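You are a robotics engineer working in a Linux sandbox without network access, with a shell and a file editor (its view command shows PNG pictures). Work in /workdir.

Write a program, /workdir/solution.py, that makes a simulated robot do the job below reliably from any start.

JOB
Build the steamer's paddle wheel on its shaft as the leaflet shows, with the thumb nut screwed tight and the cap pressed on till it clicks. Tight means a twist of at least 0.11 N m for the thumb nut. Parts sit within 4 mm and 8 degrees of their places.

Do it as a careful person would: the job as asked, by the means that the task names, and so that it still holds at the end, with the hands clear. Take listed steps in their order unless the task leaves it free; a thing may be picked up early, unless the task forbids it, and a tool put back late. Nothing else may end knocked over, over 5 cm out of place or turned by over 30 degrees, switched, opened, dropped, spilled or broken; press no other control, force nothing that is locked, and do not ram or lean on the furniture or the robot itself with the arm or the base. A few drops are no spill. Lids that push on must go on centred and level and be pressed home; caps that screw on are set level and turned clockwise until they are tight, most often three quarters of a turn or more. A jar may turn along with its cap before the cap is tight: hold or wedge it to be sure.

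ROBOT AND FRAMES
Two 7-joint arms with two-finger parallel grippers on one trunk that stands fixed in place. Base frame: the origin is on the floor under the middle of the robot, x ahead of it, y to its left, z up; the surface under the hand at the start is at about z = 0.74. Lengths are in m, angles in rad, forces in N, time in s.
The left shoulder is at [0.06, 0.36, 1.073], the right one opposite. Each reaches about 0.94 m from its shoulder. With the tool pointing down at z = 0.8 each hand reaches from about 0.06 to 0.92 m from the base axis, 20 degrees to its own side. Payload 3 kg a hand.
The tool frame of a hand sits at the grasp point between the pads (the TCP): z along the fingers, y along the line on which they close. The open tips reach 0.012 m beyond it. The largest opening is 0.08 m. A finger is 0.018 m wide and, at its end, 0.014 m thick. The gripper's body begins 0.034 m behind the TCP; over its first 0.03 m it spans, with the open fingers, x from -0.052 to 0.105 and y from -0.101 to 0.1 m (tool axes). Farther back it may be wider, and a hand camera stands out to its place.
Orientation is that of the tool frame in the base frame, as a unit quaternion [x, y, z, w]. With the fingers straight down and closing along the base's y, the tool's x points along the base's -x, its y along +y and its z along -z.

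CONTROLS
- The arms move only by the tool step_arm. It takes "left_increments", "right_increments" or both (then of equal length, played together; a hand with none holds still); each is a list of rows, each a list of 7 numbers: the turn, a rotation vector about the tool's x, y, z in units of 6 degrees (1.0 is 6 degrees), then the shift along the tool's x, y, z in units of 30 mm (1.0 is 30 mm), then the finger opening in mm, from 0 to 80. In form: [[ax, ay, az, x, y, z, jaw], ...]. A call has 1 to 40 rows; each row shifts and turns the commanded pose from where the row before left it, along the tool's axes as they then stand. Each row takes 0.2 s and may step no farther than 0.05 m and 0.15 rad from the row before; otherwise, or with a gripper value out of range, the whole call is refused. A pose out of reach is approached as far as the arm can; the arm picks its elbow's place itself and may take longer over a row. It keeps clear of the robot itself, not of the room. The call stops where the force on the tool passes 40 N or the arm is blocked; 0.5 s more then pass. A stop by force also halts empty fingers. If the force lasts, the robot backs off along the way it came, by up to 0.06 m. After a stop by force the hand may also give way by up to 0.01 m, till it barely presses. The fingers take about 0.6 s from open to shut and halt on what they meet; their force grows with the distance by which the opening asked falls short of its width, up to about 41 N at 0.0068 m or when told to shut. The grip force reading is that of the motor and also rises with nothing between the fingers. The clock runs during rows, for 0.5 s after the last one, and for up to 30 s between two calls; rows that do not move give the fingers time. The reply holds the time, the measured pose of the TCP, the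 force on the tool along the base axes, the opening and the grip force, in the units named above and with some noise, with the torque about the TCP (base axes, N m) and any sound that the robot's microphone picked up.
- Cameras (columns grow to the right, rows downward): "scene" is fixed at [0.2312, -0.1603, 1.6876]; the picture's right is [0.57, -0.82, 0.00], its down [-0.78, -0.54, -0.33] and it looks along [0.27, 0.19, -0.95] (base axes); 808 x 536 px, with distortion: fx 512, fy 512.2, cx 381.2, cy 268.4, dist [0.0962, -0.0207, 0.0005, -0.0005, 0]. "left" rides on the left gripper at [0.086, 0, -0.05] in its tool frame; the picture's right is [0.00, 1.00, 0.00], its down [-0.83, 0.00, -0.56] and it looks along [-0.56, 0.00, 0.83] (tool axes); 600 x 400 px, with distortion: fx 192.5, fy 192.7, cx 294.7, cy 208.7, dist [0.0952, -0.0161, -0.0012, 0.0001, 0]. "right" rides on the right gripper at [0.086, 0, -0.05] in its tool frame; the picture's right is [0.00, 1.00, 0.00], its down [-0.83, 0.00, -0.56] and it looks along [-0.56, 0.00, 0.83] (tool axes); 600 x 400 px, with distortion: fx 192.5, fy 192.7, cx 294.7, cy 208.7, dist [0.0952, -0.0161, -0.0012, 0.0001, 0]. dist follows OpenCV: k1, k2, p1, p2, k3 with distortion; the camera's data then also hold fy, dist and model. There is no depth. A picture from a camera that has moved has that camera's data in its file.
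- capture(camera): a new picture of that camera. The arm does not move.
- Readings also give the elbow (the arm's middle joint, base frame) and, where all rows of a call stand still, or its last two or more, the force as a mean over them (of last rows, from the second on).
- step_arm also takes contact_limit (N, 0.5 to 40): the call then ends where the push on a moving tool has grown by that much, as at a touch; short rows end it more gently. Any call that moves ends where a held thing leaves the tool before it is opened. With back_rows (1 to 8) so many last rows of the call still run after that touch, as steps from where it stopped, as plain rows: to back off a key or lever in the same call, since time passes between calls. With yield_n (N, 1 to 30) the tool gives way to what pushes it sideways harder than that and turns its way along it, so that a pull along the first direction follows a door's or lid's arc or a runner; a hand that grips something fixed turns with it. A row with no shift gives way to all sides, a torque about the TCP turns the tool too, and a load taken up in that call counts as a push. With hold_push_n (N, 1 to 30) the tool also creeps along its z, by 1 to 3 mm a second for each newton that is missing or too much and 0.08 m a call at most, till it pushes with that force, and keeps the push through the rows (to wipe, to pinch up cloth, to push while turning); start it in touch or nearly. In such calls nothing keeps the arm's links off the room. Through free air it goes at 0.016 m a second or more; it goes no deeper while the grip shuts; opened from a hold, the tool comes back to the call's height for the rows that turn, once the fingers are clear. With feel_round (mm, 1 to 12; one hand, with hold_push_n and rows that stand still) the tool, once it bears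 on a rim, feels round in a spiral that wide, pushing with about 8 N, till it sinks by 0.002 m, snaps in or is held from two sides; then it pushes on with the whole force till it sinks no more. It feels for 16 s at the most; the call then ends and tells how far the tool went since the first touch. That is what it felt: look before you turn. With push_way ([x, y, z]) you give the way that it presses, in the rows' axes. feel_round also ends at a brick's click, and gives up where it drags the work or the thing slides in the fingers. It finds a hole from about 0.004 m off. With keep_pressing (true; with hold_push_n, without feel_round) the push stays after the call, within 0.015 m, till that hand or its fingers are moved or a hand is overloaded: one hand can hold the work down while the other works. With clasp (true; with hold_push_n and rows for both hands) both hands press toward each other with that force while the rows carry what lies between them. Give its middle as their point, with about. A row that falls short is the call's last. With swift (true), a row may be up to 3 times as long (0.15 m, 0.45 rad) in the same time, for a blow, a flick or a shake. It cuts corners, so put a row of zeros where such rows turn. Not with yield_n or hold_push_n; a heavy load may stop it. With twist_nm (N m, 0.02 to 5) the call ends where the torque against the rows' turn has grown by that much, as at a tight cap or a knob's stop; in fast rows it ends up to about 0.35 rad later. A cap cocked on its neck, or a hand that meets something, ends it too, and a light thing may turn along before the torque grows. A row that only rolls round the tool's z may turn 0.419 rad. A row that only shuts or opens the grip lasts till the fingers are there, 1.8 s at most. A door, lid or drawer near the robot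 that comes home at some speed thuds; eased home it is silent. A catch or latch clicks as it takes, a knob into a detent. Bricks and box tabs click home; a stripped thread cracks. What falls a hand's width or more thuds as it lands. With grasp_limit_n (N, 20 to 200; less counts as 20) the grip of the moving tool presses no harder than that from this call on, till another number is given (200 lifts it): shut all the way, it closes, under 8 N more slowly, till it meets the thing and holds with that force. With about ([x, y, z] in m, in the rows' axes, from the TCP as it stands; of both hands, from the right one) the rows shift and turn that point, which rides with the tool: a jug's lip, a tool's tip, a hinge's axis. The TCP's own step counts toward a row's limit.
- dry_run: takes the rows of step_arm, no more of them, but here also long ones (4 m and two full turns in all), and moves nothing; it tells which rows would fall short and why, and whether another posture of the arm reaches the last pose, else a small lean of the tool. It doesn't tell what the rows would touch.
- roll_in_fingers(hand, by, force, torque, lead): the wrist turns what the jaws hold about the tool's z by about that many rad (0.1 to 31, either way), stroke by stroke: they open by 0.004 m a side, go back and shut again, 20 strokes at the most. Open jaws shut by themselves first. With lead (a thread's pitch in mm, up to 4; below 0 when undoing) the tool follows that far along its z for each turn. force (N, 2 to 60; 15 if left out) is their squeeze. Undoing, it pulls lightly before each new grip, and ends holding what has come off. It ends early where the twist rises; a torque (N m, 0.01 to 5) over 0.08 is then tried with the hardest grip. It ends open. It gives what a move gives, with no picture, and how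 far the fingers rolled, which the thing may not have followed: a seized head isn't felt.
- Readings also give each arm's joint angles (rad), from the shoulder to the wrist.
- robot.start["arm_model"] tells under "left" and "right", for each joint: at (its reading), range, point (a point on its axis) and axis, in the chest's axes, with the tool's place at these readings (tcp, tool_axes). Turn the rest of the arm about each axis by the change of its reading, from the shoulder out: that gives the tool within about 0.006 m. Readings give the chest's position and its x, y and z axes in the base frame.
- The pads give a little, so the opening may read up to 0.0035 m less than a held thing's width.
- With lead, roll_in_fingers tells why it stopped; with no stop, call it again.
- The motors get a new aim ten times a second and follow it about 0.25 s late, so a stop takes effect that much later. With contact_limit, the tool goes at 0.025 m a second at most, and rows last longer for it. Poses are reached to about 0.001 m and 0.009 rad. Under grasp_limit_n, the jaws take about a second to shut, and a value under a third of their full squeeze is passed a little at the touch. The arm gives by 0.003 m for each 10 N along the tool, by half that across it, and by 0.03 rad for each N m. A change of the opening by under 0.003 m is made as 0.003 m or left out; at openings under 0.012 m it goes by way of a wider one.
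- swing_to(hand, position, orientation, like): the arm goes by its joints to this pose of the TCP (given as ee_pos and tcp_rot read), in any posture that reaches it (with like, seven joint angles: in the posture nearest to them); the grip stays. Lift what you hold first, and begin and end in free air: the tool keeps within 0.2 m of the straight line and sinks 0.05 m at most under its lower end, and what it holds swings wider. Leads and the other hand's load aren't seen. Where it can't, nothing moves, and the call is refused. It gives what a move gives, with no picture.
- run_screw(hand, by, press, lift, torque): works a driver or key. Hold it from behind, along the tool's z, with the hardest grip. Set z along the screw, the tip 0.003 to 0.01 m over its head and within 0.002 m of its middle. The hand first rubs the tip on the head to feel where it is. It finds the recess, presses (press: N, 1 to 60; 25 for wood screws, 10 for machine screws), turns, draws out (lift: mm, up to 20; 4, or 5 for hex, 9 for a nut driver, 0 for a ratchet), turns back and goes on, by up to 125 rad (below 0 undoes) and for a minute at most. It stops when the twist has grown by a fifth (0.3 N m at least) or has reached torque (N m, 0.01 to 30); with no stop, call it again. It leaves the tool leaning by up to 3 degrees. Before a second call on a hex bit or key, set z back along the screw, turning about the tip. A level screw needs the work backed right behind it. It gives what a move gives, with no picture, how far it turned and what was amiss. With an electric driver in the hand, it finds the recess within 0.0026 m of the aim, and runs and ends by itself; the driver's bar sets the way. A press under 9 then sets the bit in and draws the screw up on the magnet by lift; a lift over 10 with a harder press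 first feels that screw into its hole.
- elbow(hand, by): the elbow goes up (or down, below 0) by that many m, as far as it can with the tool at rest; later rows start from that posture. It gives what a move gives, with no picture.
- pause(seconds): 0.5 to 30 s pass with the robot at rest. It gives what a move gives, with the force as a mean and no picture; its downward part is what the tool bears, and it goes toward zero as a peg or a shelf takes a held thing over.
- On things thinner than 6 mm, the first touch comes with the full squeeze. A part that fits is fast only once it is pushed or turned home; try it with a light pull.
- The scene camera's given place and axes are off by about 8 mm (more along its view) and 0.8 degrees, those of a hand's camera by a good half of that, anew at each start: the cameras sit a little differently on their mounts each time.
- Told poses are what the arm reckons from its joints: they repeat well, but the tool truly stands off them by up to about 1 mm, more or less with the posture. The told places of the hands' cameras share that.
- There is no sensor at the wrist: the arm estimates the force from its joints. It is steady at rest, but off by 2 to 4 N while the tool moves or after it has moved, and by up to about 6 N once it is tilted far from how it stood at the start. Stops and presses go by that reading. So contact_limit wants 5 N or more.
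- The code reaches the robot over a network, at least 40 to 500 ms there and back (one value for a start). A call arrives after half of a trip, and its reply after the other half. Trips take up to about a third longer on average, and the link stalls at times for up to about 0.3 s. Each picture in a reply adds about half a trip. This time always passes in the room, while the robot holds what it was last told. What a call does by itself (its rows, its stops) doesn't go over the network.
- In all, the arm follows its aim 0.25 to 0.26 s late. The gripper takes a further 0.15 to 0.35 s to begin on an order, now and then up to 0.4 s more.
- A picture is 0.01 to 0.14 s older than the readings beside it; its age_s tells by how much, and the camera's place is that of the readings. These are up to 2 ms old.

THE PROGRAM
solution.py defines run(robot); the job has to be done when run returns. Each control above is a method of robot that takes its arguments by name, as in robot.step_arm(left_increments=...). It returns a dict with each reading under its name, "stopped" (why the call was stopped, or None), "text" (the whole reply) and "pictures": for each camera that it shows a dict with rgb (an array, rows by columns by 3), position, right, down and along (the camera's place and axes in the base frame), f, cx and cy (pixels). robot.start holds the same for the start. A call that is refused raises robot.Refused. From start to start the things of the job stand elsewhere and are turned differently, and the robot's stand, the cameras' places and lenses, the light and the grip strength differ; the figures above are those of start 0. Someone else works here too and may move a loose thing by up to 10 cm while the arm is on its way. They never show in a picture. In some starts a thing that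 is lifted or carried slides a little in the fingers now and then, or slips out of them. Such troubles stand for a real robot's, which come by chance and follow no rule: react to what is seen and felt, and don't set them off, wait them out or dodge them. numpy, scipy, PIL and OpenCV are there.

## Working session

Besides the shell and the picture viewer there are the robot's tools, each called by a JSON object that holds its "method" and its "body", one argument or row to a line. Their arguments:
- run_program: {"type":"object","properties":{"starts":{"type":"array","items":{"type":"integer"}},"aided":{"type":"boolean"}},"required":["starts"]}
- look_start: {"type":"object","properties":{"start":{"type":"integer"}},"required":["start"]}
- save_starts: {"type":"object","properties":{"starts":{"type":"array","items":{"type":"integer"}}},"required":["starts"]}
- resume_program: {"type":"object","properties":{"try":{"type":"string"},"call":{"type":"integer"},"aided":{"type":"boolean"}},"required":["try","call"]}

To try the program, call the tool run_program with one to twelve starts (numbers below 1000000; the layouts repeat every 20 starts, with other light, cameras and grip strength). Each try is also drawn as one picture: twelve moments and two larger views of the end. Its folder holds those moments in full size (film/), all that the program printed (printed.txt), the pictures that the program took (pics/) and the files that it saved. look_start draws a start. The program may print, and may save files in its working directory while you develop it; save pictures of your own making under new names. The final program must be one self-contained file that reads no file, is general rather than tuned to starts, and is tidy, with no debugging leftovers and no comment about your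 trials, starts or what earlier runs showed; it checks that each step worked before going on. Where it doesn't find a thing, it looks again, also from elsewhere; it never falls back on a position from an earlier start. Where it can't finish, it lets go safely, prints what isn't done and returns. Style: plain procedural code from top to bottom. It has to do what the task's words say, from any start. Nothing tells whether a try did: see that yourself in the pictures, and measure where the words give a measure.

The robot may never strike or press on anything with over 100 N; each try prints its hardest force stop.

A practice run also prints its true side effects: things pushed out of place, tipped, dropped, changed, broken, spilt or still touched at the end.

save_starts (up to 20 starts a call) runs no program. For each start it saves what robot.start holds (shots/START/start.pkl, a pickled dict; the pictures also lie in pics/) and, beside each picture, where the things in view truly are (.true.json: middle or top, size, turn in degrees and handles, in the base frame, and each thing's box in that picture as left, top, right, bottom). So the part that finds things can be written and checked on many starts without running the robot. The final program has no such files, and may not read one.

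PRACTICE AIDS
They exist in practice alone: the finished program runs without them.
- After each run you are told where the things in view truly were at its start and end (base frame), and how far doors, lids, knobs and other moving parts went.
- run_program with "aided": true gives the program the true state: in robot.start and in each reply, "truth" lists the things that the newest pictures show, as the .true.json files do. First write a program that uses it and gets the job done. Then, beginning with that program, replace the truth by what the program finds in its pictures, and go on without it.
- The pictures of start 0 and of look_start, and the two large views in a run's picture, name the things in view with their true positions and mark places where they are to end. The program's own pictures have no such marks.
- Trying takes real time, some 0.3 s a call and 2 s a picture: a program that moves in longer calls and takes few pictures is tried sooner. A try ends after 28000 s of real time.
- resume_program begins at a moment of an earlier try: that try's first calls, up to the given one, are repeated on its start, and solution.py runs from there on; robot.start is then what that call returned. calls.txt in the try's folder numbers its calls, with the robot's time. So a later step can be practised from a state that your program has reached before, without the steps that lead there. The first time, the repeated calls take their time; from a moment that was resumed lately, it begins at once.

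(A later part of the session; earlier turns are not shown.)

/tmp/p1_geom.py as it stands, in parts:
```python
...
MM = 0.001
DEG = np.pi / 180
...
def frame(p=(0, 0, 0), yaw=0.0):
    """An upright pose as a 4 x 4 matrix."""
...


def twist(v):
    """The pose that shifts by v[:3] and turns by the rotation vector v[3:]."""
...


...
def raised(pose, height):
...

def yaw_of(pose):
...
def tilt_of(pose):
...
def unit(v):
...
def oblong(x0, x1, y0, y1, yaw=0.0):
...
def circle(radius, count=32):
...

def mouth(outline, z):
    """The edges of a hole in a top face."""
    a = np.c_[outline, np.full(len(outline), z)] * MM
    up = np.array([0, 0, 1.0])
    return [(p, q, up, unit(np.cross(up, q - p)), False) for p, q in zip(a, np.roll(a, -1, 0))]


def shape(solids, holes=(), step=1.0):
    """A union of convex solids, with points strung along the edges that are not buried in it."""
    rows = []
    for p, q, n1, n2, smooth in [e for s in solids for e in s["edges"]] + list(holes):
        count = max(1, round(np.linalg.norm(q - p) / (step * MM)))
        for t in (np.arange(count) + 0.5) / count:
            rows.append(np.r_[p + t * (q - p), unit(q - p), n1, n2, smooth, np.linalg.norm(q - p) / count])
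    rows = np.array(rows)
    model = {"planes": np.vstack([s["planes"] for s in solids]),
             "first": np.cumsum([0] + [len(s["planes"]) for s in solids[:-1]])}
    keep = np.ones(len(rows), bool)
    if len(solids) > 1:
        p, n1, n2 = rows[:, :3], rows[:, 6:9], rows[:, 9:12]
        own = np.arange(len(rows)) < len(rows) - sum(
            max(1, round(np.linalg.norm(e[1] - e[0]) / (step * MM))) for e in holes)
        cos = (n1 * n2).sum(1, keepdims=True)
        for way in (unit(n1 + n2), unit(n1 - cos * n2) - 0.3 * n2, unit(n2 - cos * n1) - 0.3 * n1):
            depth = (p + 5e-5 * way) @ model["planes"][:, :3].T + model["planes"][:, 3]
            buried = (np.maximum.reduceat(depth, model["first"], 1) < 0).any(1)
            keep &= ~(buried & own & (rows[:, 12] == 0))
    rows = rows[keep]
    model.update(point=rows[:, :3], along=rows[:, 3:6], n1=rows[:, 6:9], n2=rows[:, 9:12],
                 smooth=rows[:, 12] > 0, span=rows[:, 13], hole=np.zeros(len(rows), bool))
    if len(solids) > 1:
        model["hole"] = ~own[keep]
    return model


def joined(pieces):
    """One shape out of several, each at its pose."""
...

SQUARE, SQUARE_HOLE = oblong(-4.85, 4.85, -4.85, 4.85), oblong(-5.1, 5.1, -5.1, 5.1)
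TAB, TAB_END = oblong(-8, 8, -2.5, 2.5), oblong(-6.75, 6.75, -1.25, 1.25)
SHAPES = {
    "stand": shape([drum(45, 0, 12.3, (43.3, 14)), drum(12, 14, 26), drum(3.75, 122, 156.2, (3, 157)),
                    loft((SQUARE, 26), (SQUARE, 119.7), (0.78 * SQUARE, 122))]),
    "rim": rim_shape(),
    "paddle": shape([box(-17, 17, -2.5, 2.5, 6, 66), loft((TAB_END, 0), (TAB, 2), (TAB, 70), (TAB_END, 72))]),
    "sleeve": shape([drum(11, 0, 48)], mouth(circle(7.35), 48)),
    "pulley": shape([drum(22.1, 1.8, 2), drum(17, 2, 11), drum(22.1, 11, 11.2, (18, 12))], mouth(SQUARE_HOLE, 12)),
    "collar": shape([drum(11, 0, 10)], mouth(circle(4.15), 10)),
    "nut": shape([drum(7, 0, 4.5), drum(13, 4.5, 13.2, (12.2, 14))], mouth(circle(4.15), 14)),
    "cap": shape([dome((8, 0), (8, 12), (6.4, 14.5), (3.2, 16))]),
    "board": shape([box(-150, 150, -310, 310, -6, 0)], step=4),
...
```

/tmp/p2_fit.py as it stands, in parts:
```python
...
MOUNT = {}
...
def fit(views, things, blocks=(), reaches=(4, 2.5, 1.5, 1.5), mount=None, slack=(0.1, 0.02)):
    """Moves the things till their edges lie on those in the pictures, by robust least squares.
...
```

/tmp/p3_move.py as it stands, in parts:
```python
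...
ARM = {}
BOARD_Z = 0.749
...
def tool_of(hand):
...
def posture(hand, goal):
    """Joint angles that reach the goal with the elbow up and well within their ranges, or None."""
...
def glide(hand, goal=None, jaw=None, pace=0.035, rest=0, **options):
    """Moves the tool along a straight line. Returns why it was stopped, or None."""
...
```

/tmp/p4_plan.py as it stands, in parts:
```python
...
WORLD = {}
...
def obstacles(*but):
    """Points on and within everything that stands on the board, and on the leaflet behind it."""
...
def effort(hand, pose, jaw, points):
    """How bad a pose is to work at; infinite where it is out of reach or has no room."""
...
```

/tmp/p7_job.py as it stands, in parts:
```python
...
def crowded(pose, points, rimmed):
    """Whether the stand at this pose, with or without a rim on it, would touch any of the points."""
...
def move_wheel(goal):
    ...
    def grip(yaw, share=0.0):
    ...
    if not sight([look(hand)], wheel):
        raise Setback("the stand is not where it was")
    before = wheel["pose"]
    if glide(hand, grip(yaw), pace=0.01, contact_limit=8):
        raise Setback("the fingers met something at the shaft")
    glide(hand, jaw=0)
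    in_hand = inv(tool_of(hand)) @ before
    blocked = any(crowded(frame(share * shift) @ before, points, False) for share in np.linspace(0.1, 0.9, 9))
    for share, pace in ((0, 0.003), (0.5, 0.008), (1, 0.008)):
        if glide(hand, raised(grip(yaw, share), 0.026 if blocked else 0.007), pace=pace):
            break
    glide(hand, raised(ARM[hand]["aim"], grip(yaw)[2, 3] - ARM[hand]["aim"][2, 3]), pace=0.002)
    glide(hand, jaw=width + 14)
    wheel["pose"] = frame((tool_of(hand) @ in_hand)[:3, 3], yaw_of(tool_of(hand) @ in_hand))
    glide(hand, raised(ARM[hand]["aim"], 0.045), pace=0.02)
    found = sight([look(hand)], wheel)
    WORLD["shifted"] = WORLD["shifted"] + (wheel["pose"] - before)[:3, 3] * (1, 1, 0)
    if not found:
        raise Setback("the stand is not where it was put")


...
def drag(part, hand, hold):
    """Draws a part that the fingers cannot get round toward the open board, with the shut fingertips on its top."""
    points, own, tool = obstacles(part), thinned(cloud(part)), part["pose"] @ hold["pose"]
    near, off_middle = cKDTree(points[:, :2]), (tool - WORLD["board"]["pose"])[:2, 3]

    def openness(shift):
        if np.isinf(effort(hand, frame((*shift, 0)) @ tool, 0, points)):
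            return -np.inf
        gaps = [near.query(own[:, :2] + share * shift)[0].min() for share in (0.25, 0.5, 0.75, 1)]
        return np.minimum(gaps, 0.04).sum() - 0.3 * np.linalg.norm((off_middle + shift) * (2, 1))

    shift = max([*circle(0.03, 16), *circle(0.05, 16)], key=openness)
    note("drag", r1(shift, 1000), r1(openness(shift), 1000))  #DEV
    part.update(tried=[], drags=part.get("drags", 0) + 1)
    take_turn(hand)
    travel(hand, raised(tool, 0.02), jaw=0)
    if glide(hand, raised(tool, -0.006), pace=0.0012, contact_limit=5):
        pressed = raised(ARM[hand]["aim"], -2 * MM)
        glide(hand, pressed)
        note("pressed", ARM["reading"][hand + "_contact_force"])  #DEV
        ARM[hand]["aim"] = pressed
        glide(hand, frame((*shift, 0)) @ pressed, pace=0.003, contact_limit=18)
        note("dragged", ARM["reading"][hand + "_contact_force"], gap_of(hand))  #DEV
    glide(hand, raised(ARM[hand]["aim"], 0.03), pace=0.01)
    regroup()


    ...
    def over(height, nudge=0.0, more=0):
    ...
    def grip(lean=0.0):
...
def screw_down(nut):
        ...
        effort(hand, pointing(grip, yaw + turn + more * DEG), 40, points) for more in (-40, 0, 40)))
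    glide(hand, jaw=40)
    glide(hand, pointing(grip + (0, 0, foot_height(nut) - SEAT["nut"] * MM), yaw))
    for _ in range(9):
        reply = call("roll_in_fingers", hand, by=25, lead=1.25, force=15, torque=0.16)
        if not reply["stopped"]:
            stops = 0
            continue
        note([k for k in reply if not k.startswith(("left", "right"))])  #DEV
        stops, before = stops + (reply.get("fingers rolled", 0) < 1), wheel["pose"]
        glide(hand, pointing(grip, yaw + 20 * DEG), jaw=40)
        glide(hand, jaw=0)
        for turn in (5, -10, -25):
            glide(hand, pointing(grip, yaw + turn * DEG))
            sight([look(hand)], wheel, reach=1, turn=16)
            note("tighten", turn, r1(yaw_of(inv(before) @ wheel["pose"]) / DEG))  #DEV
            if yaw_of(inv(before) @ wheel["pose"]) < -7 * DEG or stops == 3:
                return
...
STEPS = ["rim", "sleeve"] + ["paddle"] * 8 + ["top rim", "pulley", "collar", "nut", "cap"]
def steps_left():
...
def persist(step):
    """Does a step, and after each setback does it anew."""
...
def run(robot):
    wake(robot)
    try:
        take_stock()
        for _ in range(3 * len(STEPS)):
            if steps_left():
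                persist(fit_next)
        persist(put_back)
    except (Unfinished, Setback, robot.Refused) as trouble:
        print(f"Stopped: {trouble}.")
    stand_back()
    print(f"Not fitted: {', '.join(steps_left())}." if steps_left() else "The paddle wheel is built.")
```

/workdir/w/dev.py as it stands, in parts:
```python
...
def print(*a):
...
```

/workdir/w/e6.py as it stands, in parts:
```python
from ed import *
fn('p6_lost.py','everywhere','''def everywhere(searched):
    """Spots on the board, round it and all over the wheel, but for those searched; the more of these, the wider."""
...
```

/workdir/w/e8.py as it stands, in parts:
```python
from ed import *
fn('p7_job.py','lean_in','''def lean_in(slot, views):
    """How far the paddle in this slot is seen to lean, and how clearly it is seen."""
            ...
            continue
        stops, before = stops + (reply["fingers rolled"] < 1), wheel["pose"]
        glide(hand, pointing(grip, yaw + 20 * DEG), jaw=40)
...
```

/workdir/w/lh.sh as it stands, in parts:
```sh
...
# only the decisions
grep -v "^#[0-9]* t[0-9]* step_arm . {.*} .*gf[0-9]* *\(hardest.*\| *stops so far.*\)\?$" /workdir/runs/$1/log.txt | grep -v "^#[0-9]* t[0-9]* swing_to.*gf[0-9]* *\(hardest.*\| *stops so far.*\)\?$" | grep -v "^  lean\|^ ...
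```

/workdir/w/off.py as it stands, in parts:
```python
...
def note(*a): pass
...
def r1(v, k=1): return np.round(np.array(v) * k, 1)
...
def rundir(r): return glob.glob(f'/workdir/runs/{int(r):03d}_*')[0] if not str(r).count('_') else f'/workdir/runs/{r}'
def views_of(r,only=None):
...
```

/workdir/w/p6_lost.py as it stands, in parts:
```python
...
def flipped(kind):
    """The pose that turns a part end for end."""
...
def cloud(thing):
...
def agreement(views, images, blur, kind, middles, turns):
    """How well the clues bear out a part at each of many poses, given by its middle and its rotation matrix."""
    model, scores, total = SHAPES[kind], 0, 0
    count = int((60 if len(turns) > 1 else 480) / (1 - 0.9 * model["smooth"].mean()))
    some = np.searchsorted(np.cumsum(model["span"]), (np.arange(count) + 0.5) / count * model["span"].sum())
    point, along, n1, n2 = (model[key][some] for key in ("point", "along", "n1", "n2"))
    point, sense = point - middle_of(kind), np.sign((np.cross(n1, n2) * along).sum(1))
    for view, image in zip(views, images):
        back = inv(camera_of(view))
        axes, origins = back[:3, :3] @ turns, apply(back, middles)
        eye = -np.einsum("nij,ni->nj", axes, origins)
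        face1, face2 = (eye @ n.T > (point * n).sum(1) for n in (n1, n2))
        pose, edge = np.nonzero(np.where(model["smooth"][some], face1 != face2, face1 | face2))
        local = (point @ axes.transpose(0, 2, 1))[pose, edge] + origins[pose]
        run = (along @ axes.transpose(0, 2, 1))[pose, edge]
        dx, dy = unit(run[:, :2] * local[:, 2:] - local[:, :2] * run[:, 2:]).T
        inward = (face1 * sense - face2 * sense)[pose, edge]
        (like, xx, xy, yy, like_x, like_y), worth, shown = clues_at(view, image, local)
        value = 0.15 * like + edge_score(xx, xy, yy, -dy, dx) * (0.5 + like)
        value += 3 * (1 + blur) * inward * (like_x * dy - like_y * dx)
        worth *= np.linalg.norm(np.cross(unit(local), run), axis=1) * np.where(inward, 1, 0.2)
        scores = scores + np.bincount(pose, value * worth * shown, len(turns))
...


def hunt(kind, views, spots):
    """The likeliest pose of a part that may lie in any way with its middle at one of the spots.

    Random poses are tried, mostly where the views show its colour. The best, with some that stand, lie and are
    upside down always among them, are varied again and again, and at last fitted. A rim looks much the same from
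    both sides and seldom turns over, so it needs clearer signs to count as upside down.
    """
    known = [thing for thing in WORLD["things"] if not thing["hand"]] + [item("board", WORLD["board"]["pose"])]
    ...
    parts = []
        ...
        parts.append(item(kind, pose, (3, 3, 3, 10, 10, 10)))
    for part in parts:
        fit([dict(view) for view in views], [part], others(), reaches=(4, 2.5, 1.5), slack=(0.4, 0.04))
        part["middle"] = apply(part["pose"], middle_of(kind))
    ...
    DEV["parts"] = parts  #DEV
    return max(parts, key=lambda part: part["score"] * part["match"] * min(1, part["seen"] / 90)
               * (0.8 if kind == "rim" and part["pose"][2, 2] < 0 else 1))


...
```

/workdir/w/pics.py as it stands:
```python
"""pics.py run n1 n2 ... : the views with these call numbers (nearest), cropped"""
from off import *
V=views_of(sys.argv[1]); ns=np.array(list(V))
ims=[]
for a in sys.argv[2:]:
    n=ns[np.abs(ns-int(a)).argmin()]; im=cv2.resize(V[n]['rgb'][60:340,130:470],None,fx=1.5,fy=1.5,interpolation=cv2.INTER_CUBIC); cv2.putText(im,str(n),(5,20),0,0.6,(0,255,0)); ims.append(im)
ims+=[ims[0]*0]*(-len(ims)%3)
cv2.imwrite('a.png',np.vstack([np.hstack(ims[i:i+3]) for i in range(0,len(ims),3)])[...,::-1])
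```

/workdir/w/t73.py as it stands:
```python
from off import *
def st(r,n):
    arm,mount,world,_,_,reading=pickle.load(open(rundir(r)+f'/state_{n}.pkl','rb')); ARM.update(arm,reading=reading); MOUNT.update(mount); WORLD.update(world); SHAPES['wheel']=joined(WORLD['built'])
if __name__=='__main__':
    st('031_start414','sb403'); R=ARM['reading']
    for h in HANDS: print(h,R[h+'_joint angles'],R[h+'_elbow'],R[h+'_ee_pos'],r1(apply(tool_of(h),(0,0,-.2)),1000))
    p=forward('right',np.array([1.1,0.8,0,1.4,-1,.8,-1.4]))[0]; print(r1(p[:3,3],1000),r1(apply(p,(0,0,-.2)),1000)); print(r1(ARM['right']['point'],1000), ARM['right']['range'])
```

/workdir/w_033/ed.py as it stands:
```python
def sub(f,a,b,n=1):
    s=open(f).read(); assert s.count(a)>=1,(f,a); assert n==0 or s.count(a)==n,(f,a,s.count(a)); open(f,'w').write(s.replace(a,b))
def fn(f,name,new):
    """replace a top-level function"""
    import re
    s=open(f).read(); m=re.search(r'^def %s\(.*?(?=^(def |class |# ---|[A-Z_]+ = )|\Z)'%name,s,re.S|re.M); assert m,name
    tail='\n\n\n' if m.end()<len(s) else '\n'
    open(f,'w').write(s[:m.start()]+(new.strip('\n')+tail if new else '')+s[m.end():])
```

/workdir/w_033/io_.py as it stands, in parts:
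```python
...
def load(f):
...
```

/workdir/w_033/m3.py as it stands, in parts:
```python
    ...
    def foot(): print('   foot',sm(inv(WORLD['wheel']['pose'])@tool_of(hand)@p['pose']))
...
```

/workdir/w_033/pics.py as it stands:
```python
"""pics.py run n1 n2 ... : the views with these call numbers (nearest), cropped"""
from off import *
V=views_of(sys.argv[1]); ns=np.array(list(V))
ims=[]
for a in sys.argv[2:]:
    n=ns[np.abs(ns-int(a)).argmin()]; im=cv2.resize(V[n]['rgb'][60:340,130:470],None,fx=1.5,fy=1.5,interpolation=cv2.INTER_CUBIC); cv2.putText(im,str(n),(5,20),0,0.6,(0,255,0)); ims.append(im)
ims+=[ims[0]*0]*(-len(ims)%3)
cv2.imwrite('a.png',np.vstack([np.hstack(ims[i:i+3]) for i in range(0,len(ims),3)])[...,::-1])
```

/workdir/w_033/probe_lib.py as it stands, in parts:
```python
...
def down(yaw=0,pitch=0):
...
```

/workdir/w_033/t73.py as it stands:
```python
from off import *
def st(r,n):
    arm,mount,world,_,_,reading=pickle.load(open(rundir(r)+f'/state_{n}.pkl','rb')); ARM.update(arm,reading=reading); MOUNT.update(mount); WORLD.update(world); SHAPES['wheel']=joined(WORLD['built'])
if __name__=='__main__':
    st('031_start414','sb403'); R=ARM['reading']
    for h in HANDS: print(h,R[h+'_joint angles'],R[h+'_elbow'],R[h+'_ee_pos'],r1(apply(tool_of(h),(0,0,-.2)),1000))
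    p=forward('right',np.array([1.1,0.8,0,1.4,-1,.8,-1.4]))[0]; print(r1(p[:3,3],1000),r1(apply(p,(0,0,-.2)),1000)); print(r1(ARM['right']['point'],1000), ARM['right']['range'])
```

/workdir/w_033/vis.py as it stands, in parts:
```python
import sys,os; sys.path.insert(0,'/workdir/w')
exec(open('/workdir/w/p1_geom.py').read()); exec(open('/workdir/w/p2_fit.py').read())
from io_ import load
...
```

View /workdir/w/a.png

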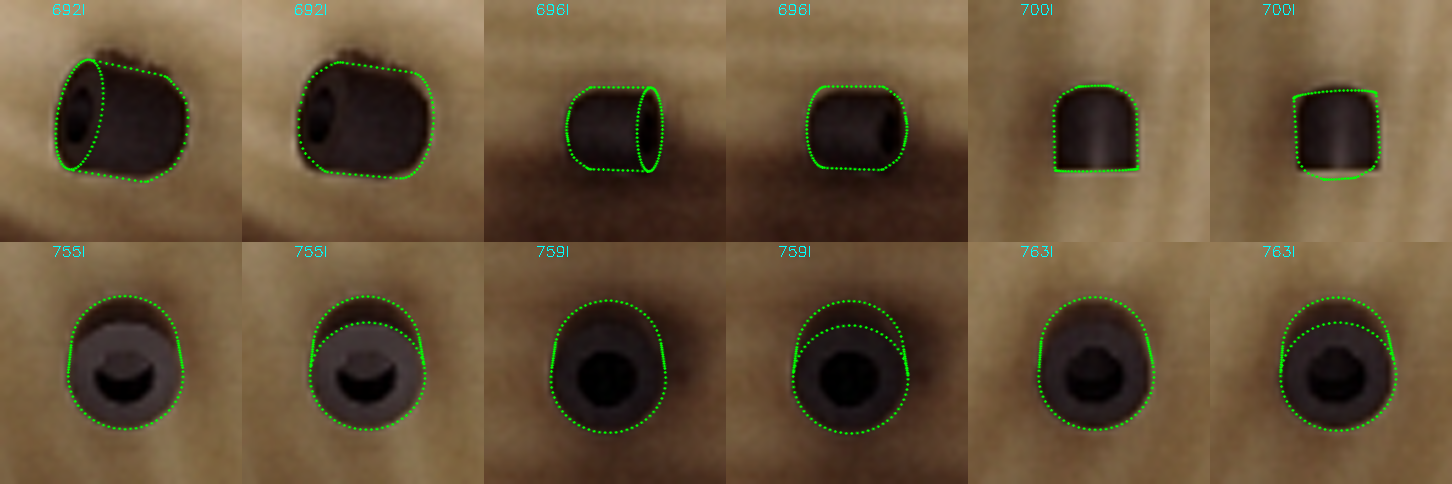

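```bash
cd /workdir/w; cat > t88.py <<'E'
"""match of sleeve, collar, nut, cap in recorded fits"""
from off import *
out={}
for r in sorted(glob.glob('/workdir/runs/038_*'))[:12]:
    r=os.path.basename(r); F=pickle.load(open(rundir(r)+'/fits.pkl','rb')); cnt={}
    K=[k for k,f in enumerate(F) if any(t['kind'] in('sleeve','collar','nut','cap') and t['match']>0.4 for t in f['things'])]
    K=K[::max(1,len(K)//40)]
    V=views_of(r,{n for k in K for n,_,_ in F[k]['views']})
    for k in K:
        f=F[k]; MOUNT.clear(); MOUNT.update(f['mount']); SHAPES['wheel']=joined(f['built'])
        vs=[dict(V[n],slack=s,bias=b) for n,s,b in f['views']]; T=[dict(t) for t in f['things']]
        fit(vs,T,[(SHAPES[a],p) for a,p in f['blocks']],reaches=(1.5,))
        for t in T:
            if t['kind'] in('sleeve','collar','nut','cap'): out[r,k,t['kind'],bool(t['hand'])]=t['match']
pickle.dump(out,open(sys.argv[1],'wb'))
E
python3 t88.py before.pkl
cat > e9.py <<'E'
from ed import *
fn('p1_geom.py','mouth','''
def mouth(outline, z):
    """The edges of a hole in a top face, or at height 0 in the foot."""
    sense = 1 if z else -1
    a, out = np.c_[outline[::sense], np.full(len(outline), z)] * MM, np.array([0.0, 0.0, sense])
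    return [(p, q, out, unit(np.cross(out, q - p)), False) for p, q in zip(a, np.roll(a, -1, 0))]
''')
fn('p1_geom.py','shape','''
def shape(solids, holes=(), step=1.0):
    """A union of convex solids, with points strung along the edges that are not buried in it."""
    rows = []
    for hole, edges in enumerate(([edge for solid in solids for edge in solid["edges"]], holes)):
        for p, q, n1, n2, smooth in edges:
            count = max(1, round(np.linalg.norm(q - p) / (step * MM)))
            for t in (np.arange(count) + 0.5) / count:
                rows.append(np.r_[p + t * (q - p), unit(q - p), n1, n2, smooth, hole, np.linalg.norm(q - p) / count])
    rows = np.array(rows)
    planes = np.vstack([solid["planes"] for solid in solids])
    first = np.cumsum([0] + [len(solid["planes"]) for solid in solids[:-1]])
    if len(solids) > 1:
        p, n1, n2, keep = rows[:, :3], rows[:, 6:9], rows[:, 9:12], np.ones(len(rows), bool)
        cos = (n1 * n2).sum(1, keepdims=True)
        for way in (unit(n1 + n2), unit(n1 - cos * n2) - 0.3 * n2, unit(n2 - cos * n1) - 0.3 * n1):
            depth = (p + 5e-5 * way) @ planes[:, :3].T + planes[:, 3]
            keep &= (np.maximum.reduceat(depth, first, 1) >= 0).all(1) | rows[:, 12:14].any(1)
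        rows = rows[keep]
    return {"planes": planes, "first": first, "point": rows[:, :3], "along": rows[:, 3:6], "n1": rows[:, 6:9],
            "n2": rows[:, 9:12], "smooth": rows[:, 12] > 0, "hole": rows[:, 13] > 0, "span": rows[:, 14]}
''')
sub('p1_geom.py','''mouth(circle(4.15), 14)),''','''mouth(BORE, 0) + mouth(BORE, 14)),''')
sub('p1_geom.py','''mouth(circle(4.15), 10)''','''mouth(BORE, 10)''')
sub('p1_geom.py','''(3.2, 16))]),''','''(3.2, 16))], mouth(circle(3.7), 0)),''')
sub('p1_geom.py','''SQUARE, SQUARE_HOLE = oblong(-4.85, 4.85, -4.85, 4.85), oblong(-5.1, 5.1, -5.1, 5.1)''','''SQUARE, SQUARE_HOLE, BORE = oblong(-4.85, 4.85, -4.85, 4.85), oblong(-5.1, 5.1, -5.1, 5.1), circle(4.15)''')
sub('p6_lost.py','''np.where(model["smooth"][some], face1 != face2, face1 | face2))''','''np.where(model["smooth"][some], face1 != face2, face1 | face2 & ~model["hole"][some]))''')
sub('p6_lost.py','''    for part in parts:
        fit(''','''    if kind in ("nut", "cap"):
        parts += [dict(part, pose=part["pose"] @ flipped(kind)) for part in parts]
    for part in parts:
        fit(''')
sub('p6_lost.py','''    return max(parts, key=lambda part: part["score"] * part["match"] * min(1, part["seen"] / 90)
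               * (0.8 if kind == "rim" and part["pose"][2, 2] < 0 else 1))''','''    return max(parts, key=credit)''')
sub('p6_lost.py''','''def hunt(kind''','''def credit(part):
    """How far a fitted pose is believed. Less so if it floats, or is a rim's upside down: rims seldom turn over."""
    points = cloud(part)
    floats = points[:, 2].min() > BOARD_Z + 4 * MM and cdist(points[::9], obstacles()).min() > 0.01
    odd = floats or (part["kind"] == "rim" and part["pose"][2, 2] < 0)
    return part["score"] * part["match"] * min(1, part["seen"] / 90) * (0.8 if odd else 1)


def hunt(kind''')
sub('p6_lost.py',''', and at last fitted. A rim looks much the same from
    both sides and seldom turns over, so it needs clearer signs to count as upside down.
''',''', and at last fitted.
''')
E
python3 e9.py;  python3 t88.py after.pkl; python3 - <<'E'
import pickle,numpy as np
a,b=[pickle.load(open(f,'rb')) for f in('before.pkl','after.pkl')]
for kind in('sleeve','collar','nut','cap'):
  for h in (False,True):
    x=np.array([(a[k],b[k]) for k in a if k[2]==kind and k[3]==h])
    if len(x): print(kind,h,len(x),np.percentile(x,[0,5,25,50],axis=0).T.round(2).tolist())
E
python3 t87.py | cut -c1-80
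```

```text
sleeve False 64 [[0.43, 0.67, 0.91, 0.97], [0.42, 0.71, 0.91, 0.97]]
sleeve True 21 [[0.46, 0.5, 0.86, 0.93], [0.45, 0.48, 0.79, 0.82]]
collar False 76 [[0.42, 0.72, 0.85, 0.88], [0.4, 0.74, 0.86, 0.89]]
collar True 13 [[0.86, 0.87, 0.91, 0.97], [0.88, 0.89, 0.92, 0.96]]
nut False 78 [[0.41, 0.69, 0.82, 0.85], [0.41, 0.69, 0.82, 0.85]]
nut True 13 [[0.51, 0.78, 0.98, 0.99], [0.51, 0.78, 0.98, 0.99]]
cap False 130 [[0.22, 0.34, 0.78, 0.9], [0.22, 0.34, 0.78, 0.9]]
cap True 12 [[0.98, 0.98, 1.0, 1.0], [0.98, 0.98, 1.0, 1.0]]
[540.1 110.1 758. ] 22.6 [98.9 75.3] 177.6 -1.5
[540.  110.1 757.8] 24.8 [105.3  68.4] 180.1 -1.8
[539.8 111.9 758.8] 64.9 [102.8  75.3] 189.5 -0.9
[539.9 111.9 758.7] 64.9 [103.6  77.3] 189.4 -0.9
[540.  110.1 758.2] 32.8 [112.   65.6] 182.3 -1.8
[540.5 110.2 759.2] 33.3 [110.4  60.9] 184.1 -0.9
[540.  110.1 757.9] 26.2 [107.8  66.7] 180.3 -1.9
[539.9 110.1 758.1] 34.5 [109.6  68.7] 183.2 -2.0
[540.  110.1 758.2] 34.7 [108.6  67.2] 183.5 -1.9
[540.  110.1 757.3] 21.1 [103.2  76.4] 177.7 -2.0
[539.9 110.1 758.1] 34.1 [110.5  67.2] 182.9 -2.0
[539.9 110.1 758.2] 33.7 [112.2  66.4] 182.7 -1.9
[540.4 111.5 757.4] 154.4 [80.3 52.8] 251.8 -0.2
[540.1 111.5 757.4] 152.5 [84.1 51. ] 252.0 -0.3
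[540.2 110.  758.7] 111.6 [105.3  96.1] 176.5 0.8
[540.2 110.  759. ] 112.7 [105.9  95.2] 179.2 1.0
[539.6 111.5 757.4] 148.2 [86.7 48.4] 252.6 -0.5
[539.7 111.5 757.7] 148.6 [86.5 48.6] 252.9 -0.1
[540.1 111.5 757.2] 152.5 [85.  50.4] 251.8 -0.5
[538.9 111.4 756.3] 147.9 [86.2 46.7] 251.4 -1.6
[539.5 111.5 757.2] 146.3 [88.  50.3] 245.6 -0.7
[539.7 111.5 754.7] 157.4 [81.8 54.5] 248.1 -3.0
[539.1 111.4 756.7] 146.2 [85.8 48.3] 247.6 -1.2
[539.3 111.4 757. ] 147.2 [86.5 47. ] 252.0 -0.9
flipped [539.9 111.9 758.9] 64.4 [101.9  74.9] 188.7 -0.8
[572.2 399.6 763.6] 0.1 [129.1  97.8] 216.4 6.6
[572.2 399.6 763.6] 0.2 [130.2  97.9] 216.4 6.6
[572.2 399.7 759.4] 179.3 [121.2  92.7] 303.1 2.3
[572.2 399.7 759.5] 179.4 [120.2  94.1] 303.5 2.5
[571.7 399.7 762. ] 86.8 [101.2  50.3] 225.9 4.6
[571.7 399.6 761.9] 86.6 [100.9  51.2] 225.1 4.4
[572.2 399.6 763.6] 0.3 [130.2  97.9] 216.3 6.5
[572.2 399.6 763.6] 0.2 [129.4  97.5] 216.3 6.5
[572.2 399.6 763.7] 0.3 [129.1  98. ] 216.4 6.6
[572.2 399.6 763.5] 0.2 [130.   97.7] 216.3 6.5
[572.2 399.6 763.6] 0.2 [129.1  98.1] 216.3 6.6
[572.2 399.6 763.6] 0.2 [129.9  97.7] 216.3 6.6
[572.2 399.7 759.7] 179.4 [118.9  92.2] 304.3 2.7
[572.2 399.7 759.5] 179.4 [120.5  93.3] 304.2 2.5
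[572.2 399.6 763.4] 0.3 [130.7  98.1] 216.1 6.3
[572.2 399.6 763.4] 0.4 [131.1  97.8] 216.1 6.3
[572.  399.6 761.7] 97.5 [94.3 63.1] 234.5 4.2
[572.  399.6 761.7] 98.0 [94.1 61.9] 236.2 4.2
[572.2 399.7 759.7] 179.4 [118.6  92.5] 304.2 2.7
[572.2 399.7 759.6] 179.2 [120.5  93. ] 304.2 2.5
[572.2 399.7 759.5] 179.3 [120.2  91.9] 304.3 2.5
[572.2 399.7 759.6] 179.2 [120.9  92.5] 304.1 2.6
[572.2 399.7 759.6] 179.4 [120.   92.8] 304.1 2.5
[572.2 399.7 759.7] 179.3 [119.7  93.1] 304.3 2.6
flipped [572.2 399.6 763.4] 0.3 [130.6  98. ] 216.1 6.4
```

```bash
cd /workdir/w; grep -B8 -A7 "^  drag " /workdir/runs/038_start707/log.txt | cut -c1-330; echo; grep -h -A5 "^  drag " /workdir/runs/03[4-8]*/log.txt | grep -v "TRUTH\|lost" | cut -c1-200; echo; grep -B3 -A12 "move wheel.*\[ *23" /workdir/runs/038_start714/log.txt | cut -c1-300
```

```text
  slide 2.5 0.0 1
#395 t782 step_arm r {'contact_limit': 8} p[510.4  86.9 847.5] F[-0.5 -0.3  0. ] Tz-0.16 gap4.6 gf35 
#396 t784 step_arm r {'contact_limit': 7} p[510.6  87.2 838.2] F[1.3 0.7 0.5] Tz0.03 gap4.6 gf35 
  lowered paddle 26.8 of 26.8 nudge 0.0 0
  TRUTH #399 paddle at [511.  87. 811.] off [-0.1 -0.1 -1.5] tilt 180
  on wheel [-0.2  0.2 -0.   0.1  0.  -1.1] 100.0
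== saved 9 at call 399 t786
  grasp paddle right 51.1 False 0 [ 526.5 -126.3  765.4    0.    -0.    90. ]
  drag [46.8 19.4] -11.4
#402 t799 step_arm r {'contact_limit': 12} p[ 526.5 -126.4  785.5] F[-0.9  1.  -2.7] Tz-0.09 gap0.0 gf27 
#403 t804 step_arm r {'contact_limit': 5} p[ 526.3 -126.5  766.2] F[ 0.2  2.  -0.2] Tz0.04 gap0.0 gf27 stopped in row 18 (right hand): the force on the tool changed by as much as
  pressed [-1.3, 1.3, 4.2]
#405 t808 step_arm r {'contact_limit': 18} p[ 565.8 -110.5  766.2] F[-0.8 -1.6 -1.3] Tz-0.08 gap9.9 gf0 stopped in row 16 (right hand): the force on the tool passed its limit at 4 stops so far: 1, the hardest at 40 N
  dragged [-0.8, -1.6, -1.3] 0.0099
#406 t810 step_arm r {} p[ 565.8 -110.2  796.3] F[ 1.  -0.1  0.7] Tz-0.14 gap0.0 gf0  stops so far: 1, the hardest at 40 N
#407 t811 step_arm r {} p[ 565.9 -110.2  796.3] F[1.  0.  0.8] Tz-0.15 gap14.1 gf0  stops so far: 1, the hardest at 40 N

  drag [19.4 46.8] 69.5
#345 t698 step_arm r {'contact_limit': 12} p[ 670.7 -184.5  787.5] F[-0.4  1.1 -0.8] Tz-0.01 gap0.0 gf14 
#346 t703 step_arm r {'contact_limit': 5} p[ 670.7 -184.4  766.8] F[-0.3  1.6 -0.8] Tz-0.16 gap0.0 gf14 stopped in row 21 (right hand): the force on the tool changed by as much as
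#347 t705 step_arm r {'hold_push_n': 8} p[ 680.9 -162.3  766.9] F[ 0.1  1.  -1.3] Tz-0.20 gap10.1 gf0 stopped in row 10 (right hand): the force on the tool passed its limit at 4 stops so far: 1, the h
#348 t707 step_arm r {} p[ 680.7 -162.8  796.2] F[-0.2  0.9 -1.8] Tz0.03 gap0.0 gf0  stops so far: 1, the hardest at 40 N
#349 t708 step_arm r {} p[ 680.8 -162.8  796.3] F[-0.2  0.8 -1.6] Tz0.03 gap14.0 gf0  stops so far: 1, the hardest at 40 N
--
  drag [ -0.  -50.6] 14.4
#354 t715 step_arm r {'contact_limit': 12} p[643.3 -39.9 794.2] F[0.  0.6 0.4] Tz0.00 gap0.0 gf33 
#355 t720 step_arm r {'contact_limit': 5} p[643.2 -39.6 767.4] F[1.4 1.9 1.3] Tz0.09 gap0.0 gf34 
#360 t730 step_arm r {'contact_limit': 12} p[ 651.7 -175.3  954.7] F[ 0.7  0.5 -1.4] Tz0.18 gap79.6 gf0 
#363 t734 step_arm r {'contact_limit': 12} p[ 613.4 -114.9  944.5] F[ 1.3  0.5 -0.2] Tz0.12 gap79.6 gf0 
--
  drag [ -0.  -50.6] 12.0
#394 t835 step_arm r {'contact_limit': 12} p[641.1 -41.9 784.3] F[ 1.6  2.1 -0.3] Tz0.06 gap0.0 gf33 
#395 t840 step_arm r {'contact_limit': 5} p[641.3 -41.2 766. ] F[-0.3  0.7 -1.2] Tz0.21 gap0.0 gf33 stopped in row 18 (right hand): the force on the tool changed by as much as
  pressed [-1.2, 0.0, 2.5]
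#397 t844 step_arm r {'contact_limit': 18} p[641.4 -92.1 766.3] F[0.8 1.2 5. ] Tz0.10 gap0.0 gf34 
  dragged [0.8, 1.2, 5.0] 0.0
--
  drag [35.8 35.8] -58.4
#402 t802 step_arm r {'contact_limit': 12} p[ 384.6 -243.2  805.2] F[ 1.5 -0.5  2.2] Tz0.29 gap0.0 gf32 
#403 t803 step_arm r {'contact_limit': 5} p[ 385.9 -243.8  803. ] F[ 1.  -1.2  1.8] Tz0.23 gap0.0 gf32 stopped in row 6 (right hand): the force on the tool changed by as much as 
  pressed [0.8, -1.4, 6.8]
#405 t808 step_arm r {'contact_limit': 18} p[ 419.9 -207.5  801.2] F[ 0.5 -0.4  2.6] Tz0.31 gap0.0 gf31 
  dragged [0.5, -0.4, 2.6] 0.0
--
  drag [46.8 19.4] -11.4
#402 t799 step_arm r {'contact_limit': 12} p[ 526.5 -126.4  785.5] F[-0.9  1.  -2.7] Tz-0.09 gap0.0 gf27 
#403 t804 step_arm r {'contact_limit': 5} p[ 526.3 -126.5  766.2] F[ 0.2  2.  -0.2] Tz0.04 gap0.0 gf27 stopped in row 18 (right hand): the force on the tool changed by as much as
  pressed [-1.3, 1.3, 4.2]
#405 t808 step_arm r {'contact_limit': 18} p[ 565.8 -110.5  766.2] F[-0.8 -1.6 -1.3] Tz-0.08 gap9.9 gf0 stopped in row 16 (right hand): the force on the tool passed its limit at 4 stops so far: 1, the
  dragged [-0.8, -1.6, -1.3] 0.0099
--
  drag [30.4  0. ] 16.2
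#351 t842 step_arm r {'contact_limit': 12} p[509.2 -11.4 787.6] F[ 2.4 -0.7  1. ] Tz0.00 gap0.0 gf21 
#352 t847 step_arm r {'contact_limit': 5} p[508.9 -11.2 766.5] F[ 1.1 -1.2  1.1] Tz0.13 gap0.0 gf21 stopped in row 19 (right hand): the force on the tool changed by as much as
  pressed [-0.3, -2.2, 5.3]
#354 t851 step_arm r {'contact_limit': 18} p[539.3 -10.5 766.2] F[-1.9 -1.5  3.9] Tz-0.11 gap0.0 gf22 
  dragged [-1.9, -1.5, 3.9] 0.0

  lowered pulley 115.9 of 110.5 nudge 0.0 5
  on wheel [-0.2 -0.4  0.2  0.7 -1.9  1.3] 79.2
== saved 12 at call 452 t834
  move wheel left [23.3 56.1  0. ] 0.0
#455 t851 step_arm l {'contact_limit': 12} p[601.9  63.5 942.4] F[ 0.3 -0.1 -1.4] Tz-0.08 gap21.9 gf0 
#457 t857 step_arm l {'contact_limit': 8} p[602.2  63.1 896.4] F[ 0.4  1.2 -0.6] Tz0.06 gap21.9 gf0 
#462 t864 step_arm l {} p[631.5 116.4 911.8] F[-0.7 -1.5 -2.1] Tz0.06 gap7.5 gf37 stopped in row 7 (left hand): the force on the tool passed its limit at 41  stops so far: 1, the hardest at 41 N
#463 t866 step_arm l {} p[632.  115.9 911.8] F[-0.9  0.  -0.5] Tz-0.01 gap21.3 gf0  stops so far: 1, the hardest at 41 N
#464 t867 step_arm l {} p[630.2 116.4 958.8] F[-0.5 -0.3 -1.7] Tz-0.21 gap21.3 gf0  stops so far: 1, the hardest at 41 N
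  TRUTH #465 wheel at [637.  99. 827.] off [  3.4 -14.  -16.5] tilt 0
  TRUTH #465 rim at [637.  99. 850.] off [  3.4 -14.  -16. ] tilt 0
  TRUTH #465 rim at [637.  99. 784.] off [  3.4 -14.  -16. ] tilt 0
  TRUTH #465 sleeve at [637.  99. 817.] off [  3.4 -14.  -16. ] tilt 0
  TRUTH #465 paddle at [664.  59. 811.] off [  2.  -15.4 -16. ] tilt 1
  TRUTH #465 paddle at [628.  52. 811.] off [  1.6 -13.6 -16. ] tilt 0
  TRUTH #465 paddle at [677. 126. 811.] off [  4.8 -15.5 -16. ] tilt 1
```

```bash
cd /workdir/w; cat > t89.py <<'E'
from t73 import *
st('038_start714','12')
for t in WORLD['things']: print(t['kind'],r1(t['pose'][:3,3],1000),r1(np.linalg.norm(t['pose'][:2,3]-(.6252,.1194)),1000))
E
python3 t89.py; grep -n "^46[0-5]" /workdir/runs/038_start714/calls.txt; grep "TRUTH #4[67][0-9] \(nut\|collar\|cap\|pulley\)" /workdir/runs/038_start714/log.txt; python3 pics.py 038_start714 452 456 465
```

```text
peg [681.2 164.1 748.6] 71.7
rack [ 578.1 -131.6  748.6] 255.4
rack [ 574.9 -203.5  748.6] 326.8
wheel [601.6  62.6 749.4] 61.5
nut [476.5 172.4 749. ] 157.9
collar [571.1 -15.8 749. ] 145.6
cap [ 446.4 -144.6  749. ] 318.9
460:460 860.6 s step_arm
461:461 862.1 s step_arm
462:462 864.0 s step_arm
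463:463 866.0 s step_arm
464:464 867.2 s step_arm
465:465 867.2 s capture
  TRUTH #465 pulley at [637.  99. 865.] off [  3.4 -14.  -16. ] tilt 0
```

View /workdir/w/a.png

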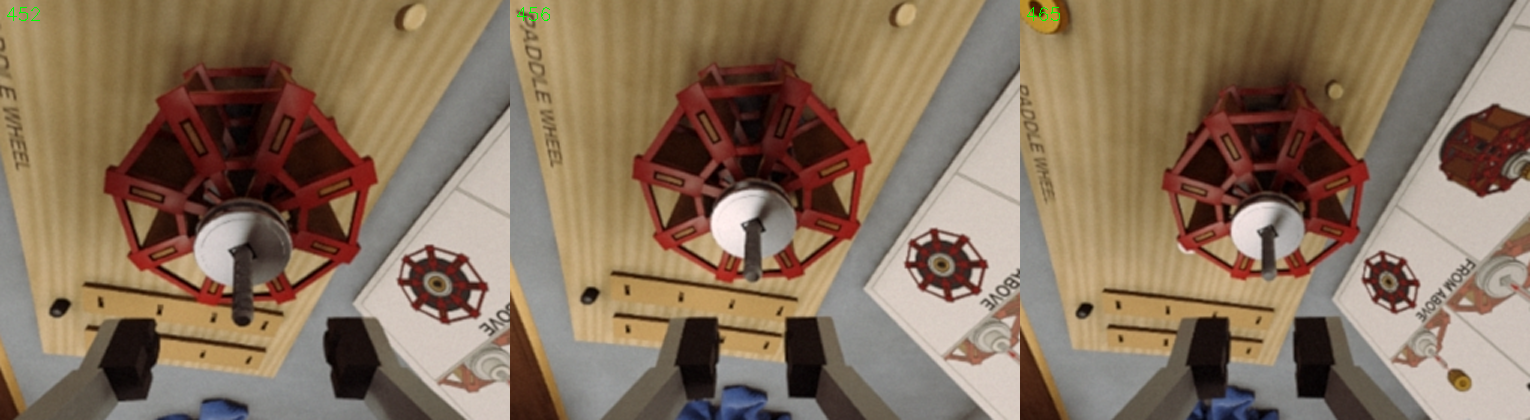

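```bash
cd /workdir/runs/038_start714; ls | grep -v state_; sed -n 455,466p calls.txt; grep -n "^#46[0-4]" log.txt | cut -c1-400; grep -A14 "TRUTH #465 pulley" log.txt | cut -c1-200; cd /workdir/w; cat >> t89.py <<'E'
print(r1(WORLD['leaflet'][:3,3],1000),yaw_of(WORLD['leaflet'])/DEG)
pts=obstacles(WORLD['wheel']); b=WORLD['wheel']['pose']; shift=np.array([.0233,.0561,0])
print([crowded(frame(s*shift)@b,pts,False) for s in np.linspace(.1,1,10)])
E
python3 t89.py | tail -2
```

```text
calls.txt
film
film.png
fits.pkl
hunts.pkl
log.txt
pics
printed.txt
solution.py
views.pkl
455 851.1 s step_arm
456 851.2 s capture
457 856.9 s step_arm
458 858.0 s step_arm
459 859.2 s step_arm
460 860.6 s step_arm
461 862.1 s step_arm
462 864.0 s step_arm
463 866.0 s step_arm
464 867.2 s step_arm
465 867.2 s capture
466 873.0 s swing_to
250:#462 t864 step_arm l {} p[631.5 116.4 911.8] F[-0.7 -1.5 -2.1] Tz0.06 gap7.5 gf37 stopped in row 7 (left hand): the force on the tool passed its limit at 41  stops so far: 1, the hardest at 41 N
251:#463 t866 step_arm l {} p[632.  115.9 911.8] F[-0.9  0.  -0.5] Tz-0.01 gap21.3 gf0  stops so far: 1, the hardest at 41 N
252:#464 t867 step_arm l {} p[630.2 116.4 958.8] F[-0.5 -0.3 -1.7] Tz-0.21 gap21.3 gf0  stops so far: 1, the hardest at 41 N
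  TRUTH #465 pulley at [637.  99. 865.] off [  3.4 -14.  -16. ] tilt 0
Setback: the stand is not where it was put.
== saved sb465 at call 465 t867
#466 t873 swing_to l {} p[ 369.3  462.3 1050. ] F[ 0.7 -0.4  0.1] Tz-0.19 gap21.3 gf0  stops so far: 1, the hardest at 41 N
#467 t874 step_arm l {'contact_limit': 12} p[ 370.3  460.5 1049.6] F[ 0.4  0.1 -0.5] Tz-0.17 gap21.3 gf0  stops so far: 1, the hardest at 41 N
#468 t877 swing_to r {} p[ 608.9 -112.8  953.2] F[-0.7  1.7  2. ] Tz-0.19 gap79.5 gf0  stops so far: 1, the hardest at 41 N
#469 t877 step_arm r {'contact_limit': 12} p[ 608.2 -113.   954.5] F[-0.2  1.1  1.5] Tz-0.21 gap79.5 gf0  stops so far: 1, the hardest at 41 N
#471 t880 swing_to r {} p[573.5 -51.8 944.4] F[-0.2  1.2  2.7] Tz-0.12 gap79.5 gf0  stops so far: 1, the hardest at 41 N
#472 t880 step_arm r {'contact_limit': 12} p[574.9 -51.4 944.6] F[-0.5  1.3  2.3] Tz-0.13 gap79.5 gf0  stops so far: 1, the hardest at 41 N
#474 t883 swing_to r {} p[ 573.9 -114.9  952.7] F[-0.2  0.1  2.4] Tz-0.16 gap79.5 gf0  stops so far: 1, the hardest at 41 N
#475 t884 step_arm r {'contact_limit': 12} p[ 573.6 -115.1  951.3] F[-0.3 -0.6  2.2] Tz-0.10 gap79.5 gf0  stops so far: 1, the hardest at 41 N
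#477 t887 swing_to r {} p[ 370.2 -480.2 1049.8] F[-0.1  1.9  2.5] Tz-0.16 gap79.5 gf0  stops so far: 1, the hardest at 41 N
#478 t888 step_arm r {'contact_limit': 12} p[ 370.3 -480.1 1049.7] F[-0.2  2.   2.7] Tz-0.15 gap79.5 gf0  stops so far: 1, the hardest at 41 N
#479 t891 swing_to l {} p[622.9 226.7 953.3] F[-1.5  1.2 -0.8] Tz-0.09 gap21.3 gf0  stops so far: 1, the hardest at 41 N
#480 t892 step_arm l {'contact_limit': 12} p[624.5 227.2 953.5] F[-1.3  1.1 -0.9] Tz-0.09 gap80.1 gf0  stops so far: 1, the hardest at 41 N
[782.5 118.7 749. ] -5.021056572437609
[np.False_, np.False_, np.False_, np.False_, np.False_, np.False_, np.False_, np.False_, np.False_, np.False_]
```

```bash
cd /workdir/w; cat > t89.py <<'E'
from t73 import *
for s in ('11','12','sb465'):
    st('038_start714',s); R=ARM['reading']; h='left'
    print(s,R[h+'_joint angles'],R[h+'_elbow'],sm(tool_of(h)@twist([0,0,0,0,np.pi,0])),posture(h,tool_of(h)))
print(ARM['left']['range'].T)
for v in pickle.load(open(rundir('038_start714')+'/views.pkl','rb')):
    if 450<v['n']<470: print(v['n'],v['hand'],sm(v['tool']@twist([0,0,0,0,np.pi,0])),yaw_of(v['tool'])/DEG,tilt_of(v['tool'])/DEG,posture(v['hand'],v['tool']))
E
python3 t89.py; sed -n 450,456p /workdir/runs/038_start714/calls.txt
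```

```text
11 [0.529, 0.236, 0.037, 2.204, -0.003, 0.709, -1.546] [0.1911, 0.2801, 1.3609] [ 525.4    63.7   913.4    -0.56    0.28 -121.18] [ 0.56604391  0.23598021  0.          2.20379846  0.00796346  0.70913158 -1.5550337 ]
12 [0.489, 0.386, 0.014, 1.957, -0.009, 0.791, -0.855] [0.2319, 0.2669, 1.3348] [601.7   62.4  920.     0.12  -0.5  -78.07] [ 0.5026479   0.38562065  0.          1.95611689 -0.00076337  0.79163227 -0.85947659]
sb465 [0.382, 0.326, 0.021, 1.936, -0.002, 0.859, -0.995] [0.226, 0.2913, 1.3459] [630.2  116.4  958.8   -0.    -1.25 -80.09] [ 0.40265878  0.32716735  0.          1.93574399  0.00772417  0.8595592  -1.00032261]
[[-2.86234 -1.72788 -2.86234  0.10472 -2.86234 -0.57596 -3.64774]
 [ 2.86234  1.72788  2.86234  3.03687  2.86234  3.12414  2.07694]]
452 left [601.7   62.4  920.     0.04  -0.48 -78.15] 101.84906436634645 179.5558885837805 [ 0.50240624  0.385818    0.          1.95566733  0.00098431  0.79239011 -0.86232092]
456 left [601.9   63.5  942.4   -0.19   0.01 -80.07] 99.93428561945579 179.82143500476184 [ 0.50018281  0.35329156  0.          1.9380554   0.00404343  0.85096722 -0.89995916]
465 left [630.2  116.4  958.8   -0.06  -1.22 -80.1 ] 99.88788274054055 178.87463697948522 [ 0.40248937  0.32744915  0.          1.93514493  0.00876379  0.86053495 -1.00135343]
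450 832.6 s step_arm
451 833.7 s step_arm
452 833.8 s capture
453 849.1 s step_arm
454 849.9 s swing_to
455 851.1 s step_arm
456 851.2 s capture
```

```bash
cd /workdir/w; cat > e9.py <<'E'
from ed import *
f='p7_job.py'
sub(f,'''    for share, pace in ((0, 0.003), (0.5, 0.008), (1, 0.008)):
        if glide(hand, raised(grip(yaw, share), 0.026 if blocked else 0.007), pace=pace):
            break
    glide(hand, raised(ARM[hand]["aim"], grip(yaw)[2, 3] - ARM[hand]["aim"][2, 3]), pace=0.002)
''','''    for share, pace in ((0, 0.003), (0.5, 0.008), (1, 0.008)):
        if glide(hand, raised(grip(yaw, share), 0.026 if blocked else 0.009), pace=pace, contact_limit=18):
            break
    glide(hand, raised(ARM[hand]["aim"], grip(yaw)[2, 3] - ARM[hand]["aim"][2, 3]), pace=0.002, contact_limit=15)
''')
sub(f,'''        if np.isinf(effort(hand, frame((*shift, 0)) @ tool, 0, points)):
            return -np.inf
        gaps = [near.query(own[:, :2] + share * shift)[0].min() for share in (0.25, 0.5, 0.75, 1)]
''','''        steps = np.outer((0.25, 0.5, 0.75, 1), shift)
        if any(np.isinf(effort(hand, frame((*step, 0)) @ tool, 0, points)) for step in steps):
            return -np.inf
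        gaps = [near.query(own[:, :2] + step)[0].min() for step in steps]
''')
sub(f,'''pace=0.003, contact_limit=18)
        note("dragged"''','''pace=0.002, contact_limit=11)
        note("dragged"''')
sub(f,'''reply.get("fingers rolled", 0)''','''reply["fingers rolled"]''')
sub(f,'''        note([k for k in reply if not k.startswith(("left", "right"))])  #DEV
''','')
sub(f,'''        for _ in range(3 * len(STEPS)):
            if steps_left():
                persist(fit_next)
''','''        rounds = []
        while steps_left() and rounds.count(steps_left()) < 9:
            rounds.append(steps_left())
            persist(fit_next)
''')
E
python3 e9.py; grep -h "fingers rolled" /workdir/runs/03[0-8]*/log.txt | grep -c .; grep -h "roll_in_fingers" /workdir/runs/03[0-8]*/log.txt | grep -vc "fingers rolled"; grep -h "roll_in_fingers" /workdir/runs/03[0-8]*/log.txt | sed 's/.*gf[0-9]* //' | sed 's/[0-9.]\+/N/g' | sort | uniq -c; grep -n "def inject" -A14 m12.py >/dev/null; grep -h -A8 "move wheel" /workdir/runs/038_start70[01]/log.txt | head -12 | cut -c1-150
```

```text
86
0
     42  fingers rolled: N strokes: N
      2  hardest press of base, trunk or arm so far: N N stops so far: N fingers rolled: N strokes: N
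      6  stops so far: N, the hardest at N N fingers rolled: N strokes: N
     24 the twist at the wrist rose to the torque asked for fingers rolled: N strokes: N stopped: the twist at the wrist rose to the torque asked for
      1 the twist at the wrist rose to the torque asked for hardest press of base, trunk or arm so far: N N stops so far: N fingers rolled: N strokes: N stopped: the twist at the wrist rose to the torque asked for
      4 the twist at the wrist rose to the torque asked for stops so far: N, the hardest at N N fingers rolled: N strokes: N stopped: the twist at the wrist rose to the torque asked for
  move wheel left [0. 0. 0.] -90.0
#290 t544 step_arm r {'contact_limit': 12} p[ 369.2 -479.9 1050.1] F[ 1.6  2.1 -0.1] Tz0.04 gap4.8 gf30 
#292 t550 step_arm l {'contact_limit': 12} p[502.3   5.2 941.3] F[ 0.8  0.8 -0.5] Tz0.03 gap21.5 gf0 
  TRUTH #293 paddle held at [ 362. -480. 1025.] off [ 2.1 -0.2  1.2] tilt 161
#294 t554 step_arm l {'contact_limit': 8} p[502.7   5.1 896.6] F[ 0.9 -0.4 -0.1] Tz0.12 gap21.5 gf0 
#305 t570 step_arm l {'contact_limit': 12} p[ 370.5  419.9 1049.8] F[-0.1 -0.2 -0.5] Tz0.02 gap21.5 gf0 
Setback: row 1 steps farther than a row can; nothing moved.
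== saved sb307 at call 307 t570
#309 t574 step_arm l {'contact_limit': 12} p[569.5 187.4 953.9] F[ 2.6 -2.8 -1.4] Tz-0.29 gap79.5 gf0 
--
  move wheel left [15.2  0.   0. ] 0.0
#466 t905 step_arm l {'contact_limit': 12} p[502.    5.9 942.2] F[ 1.4 -2.9 -1.3] Tz-0.08 gap21.5 gf0 
```

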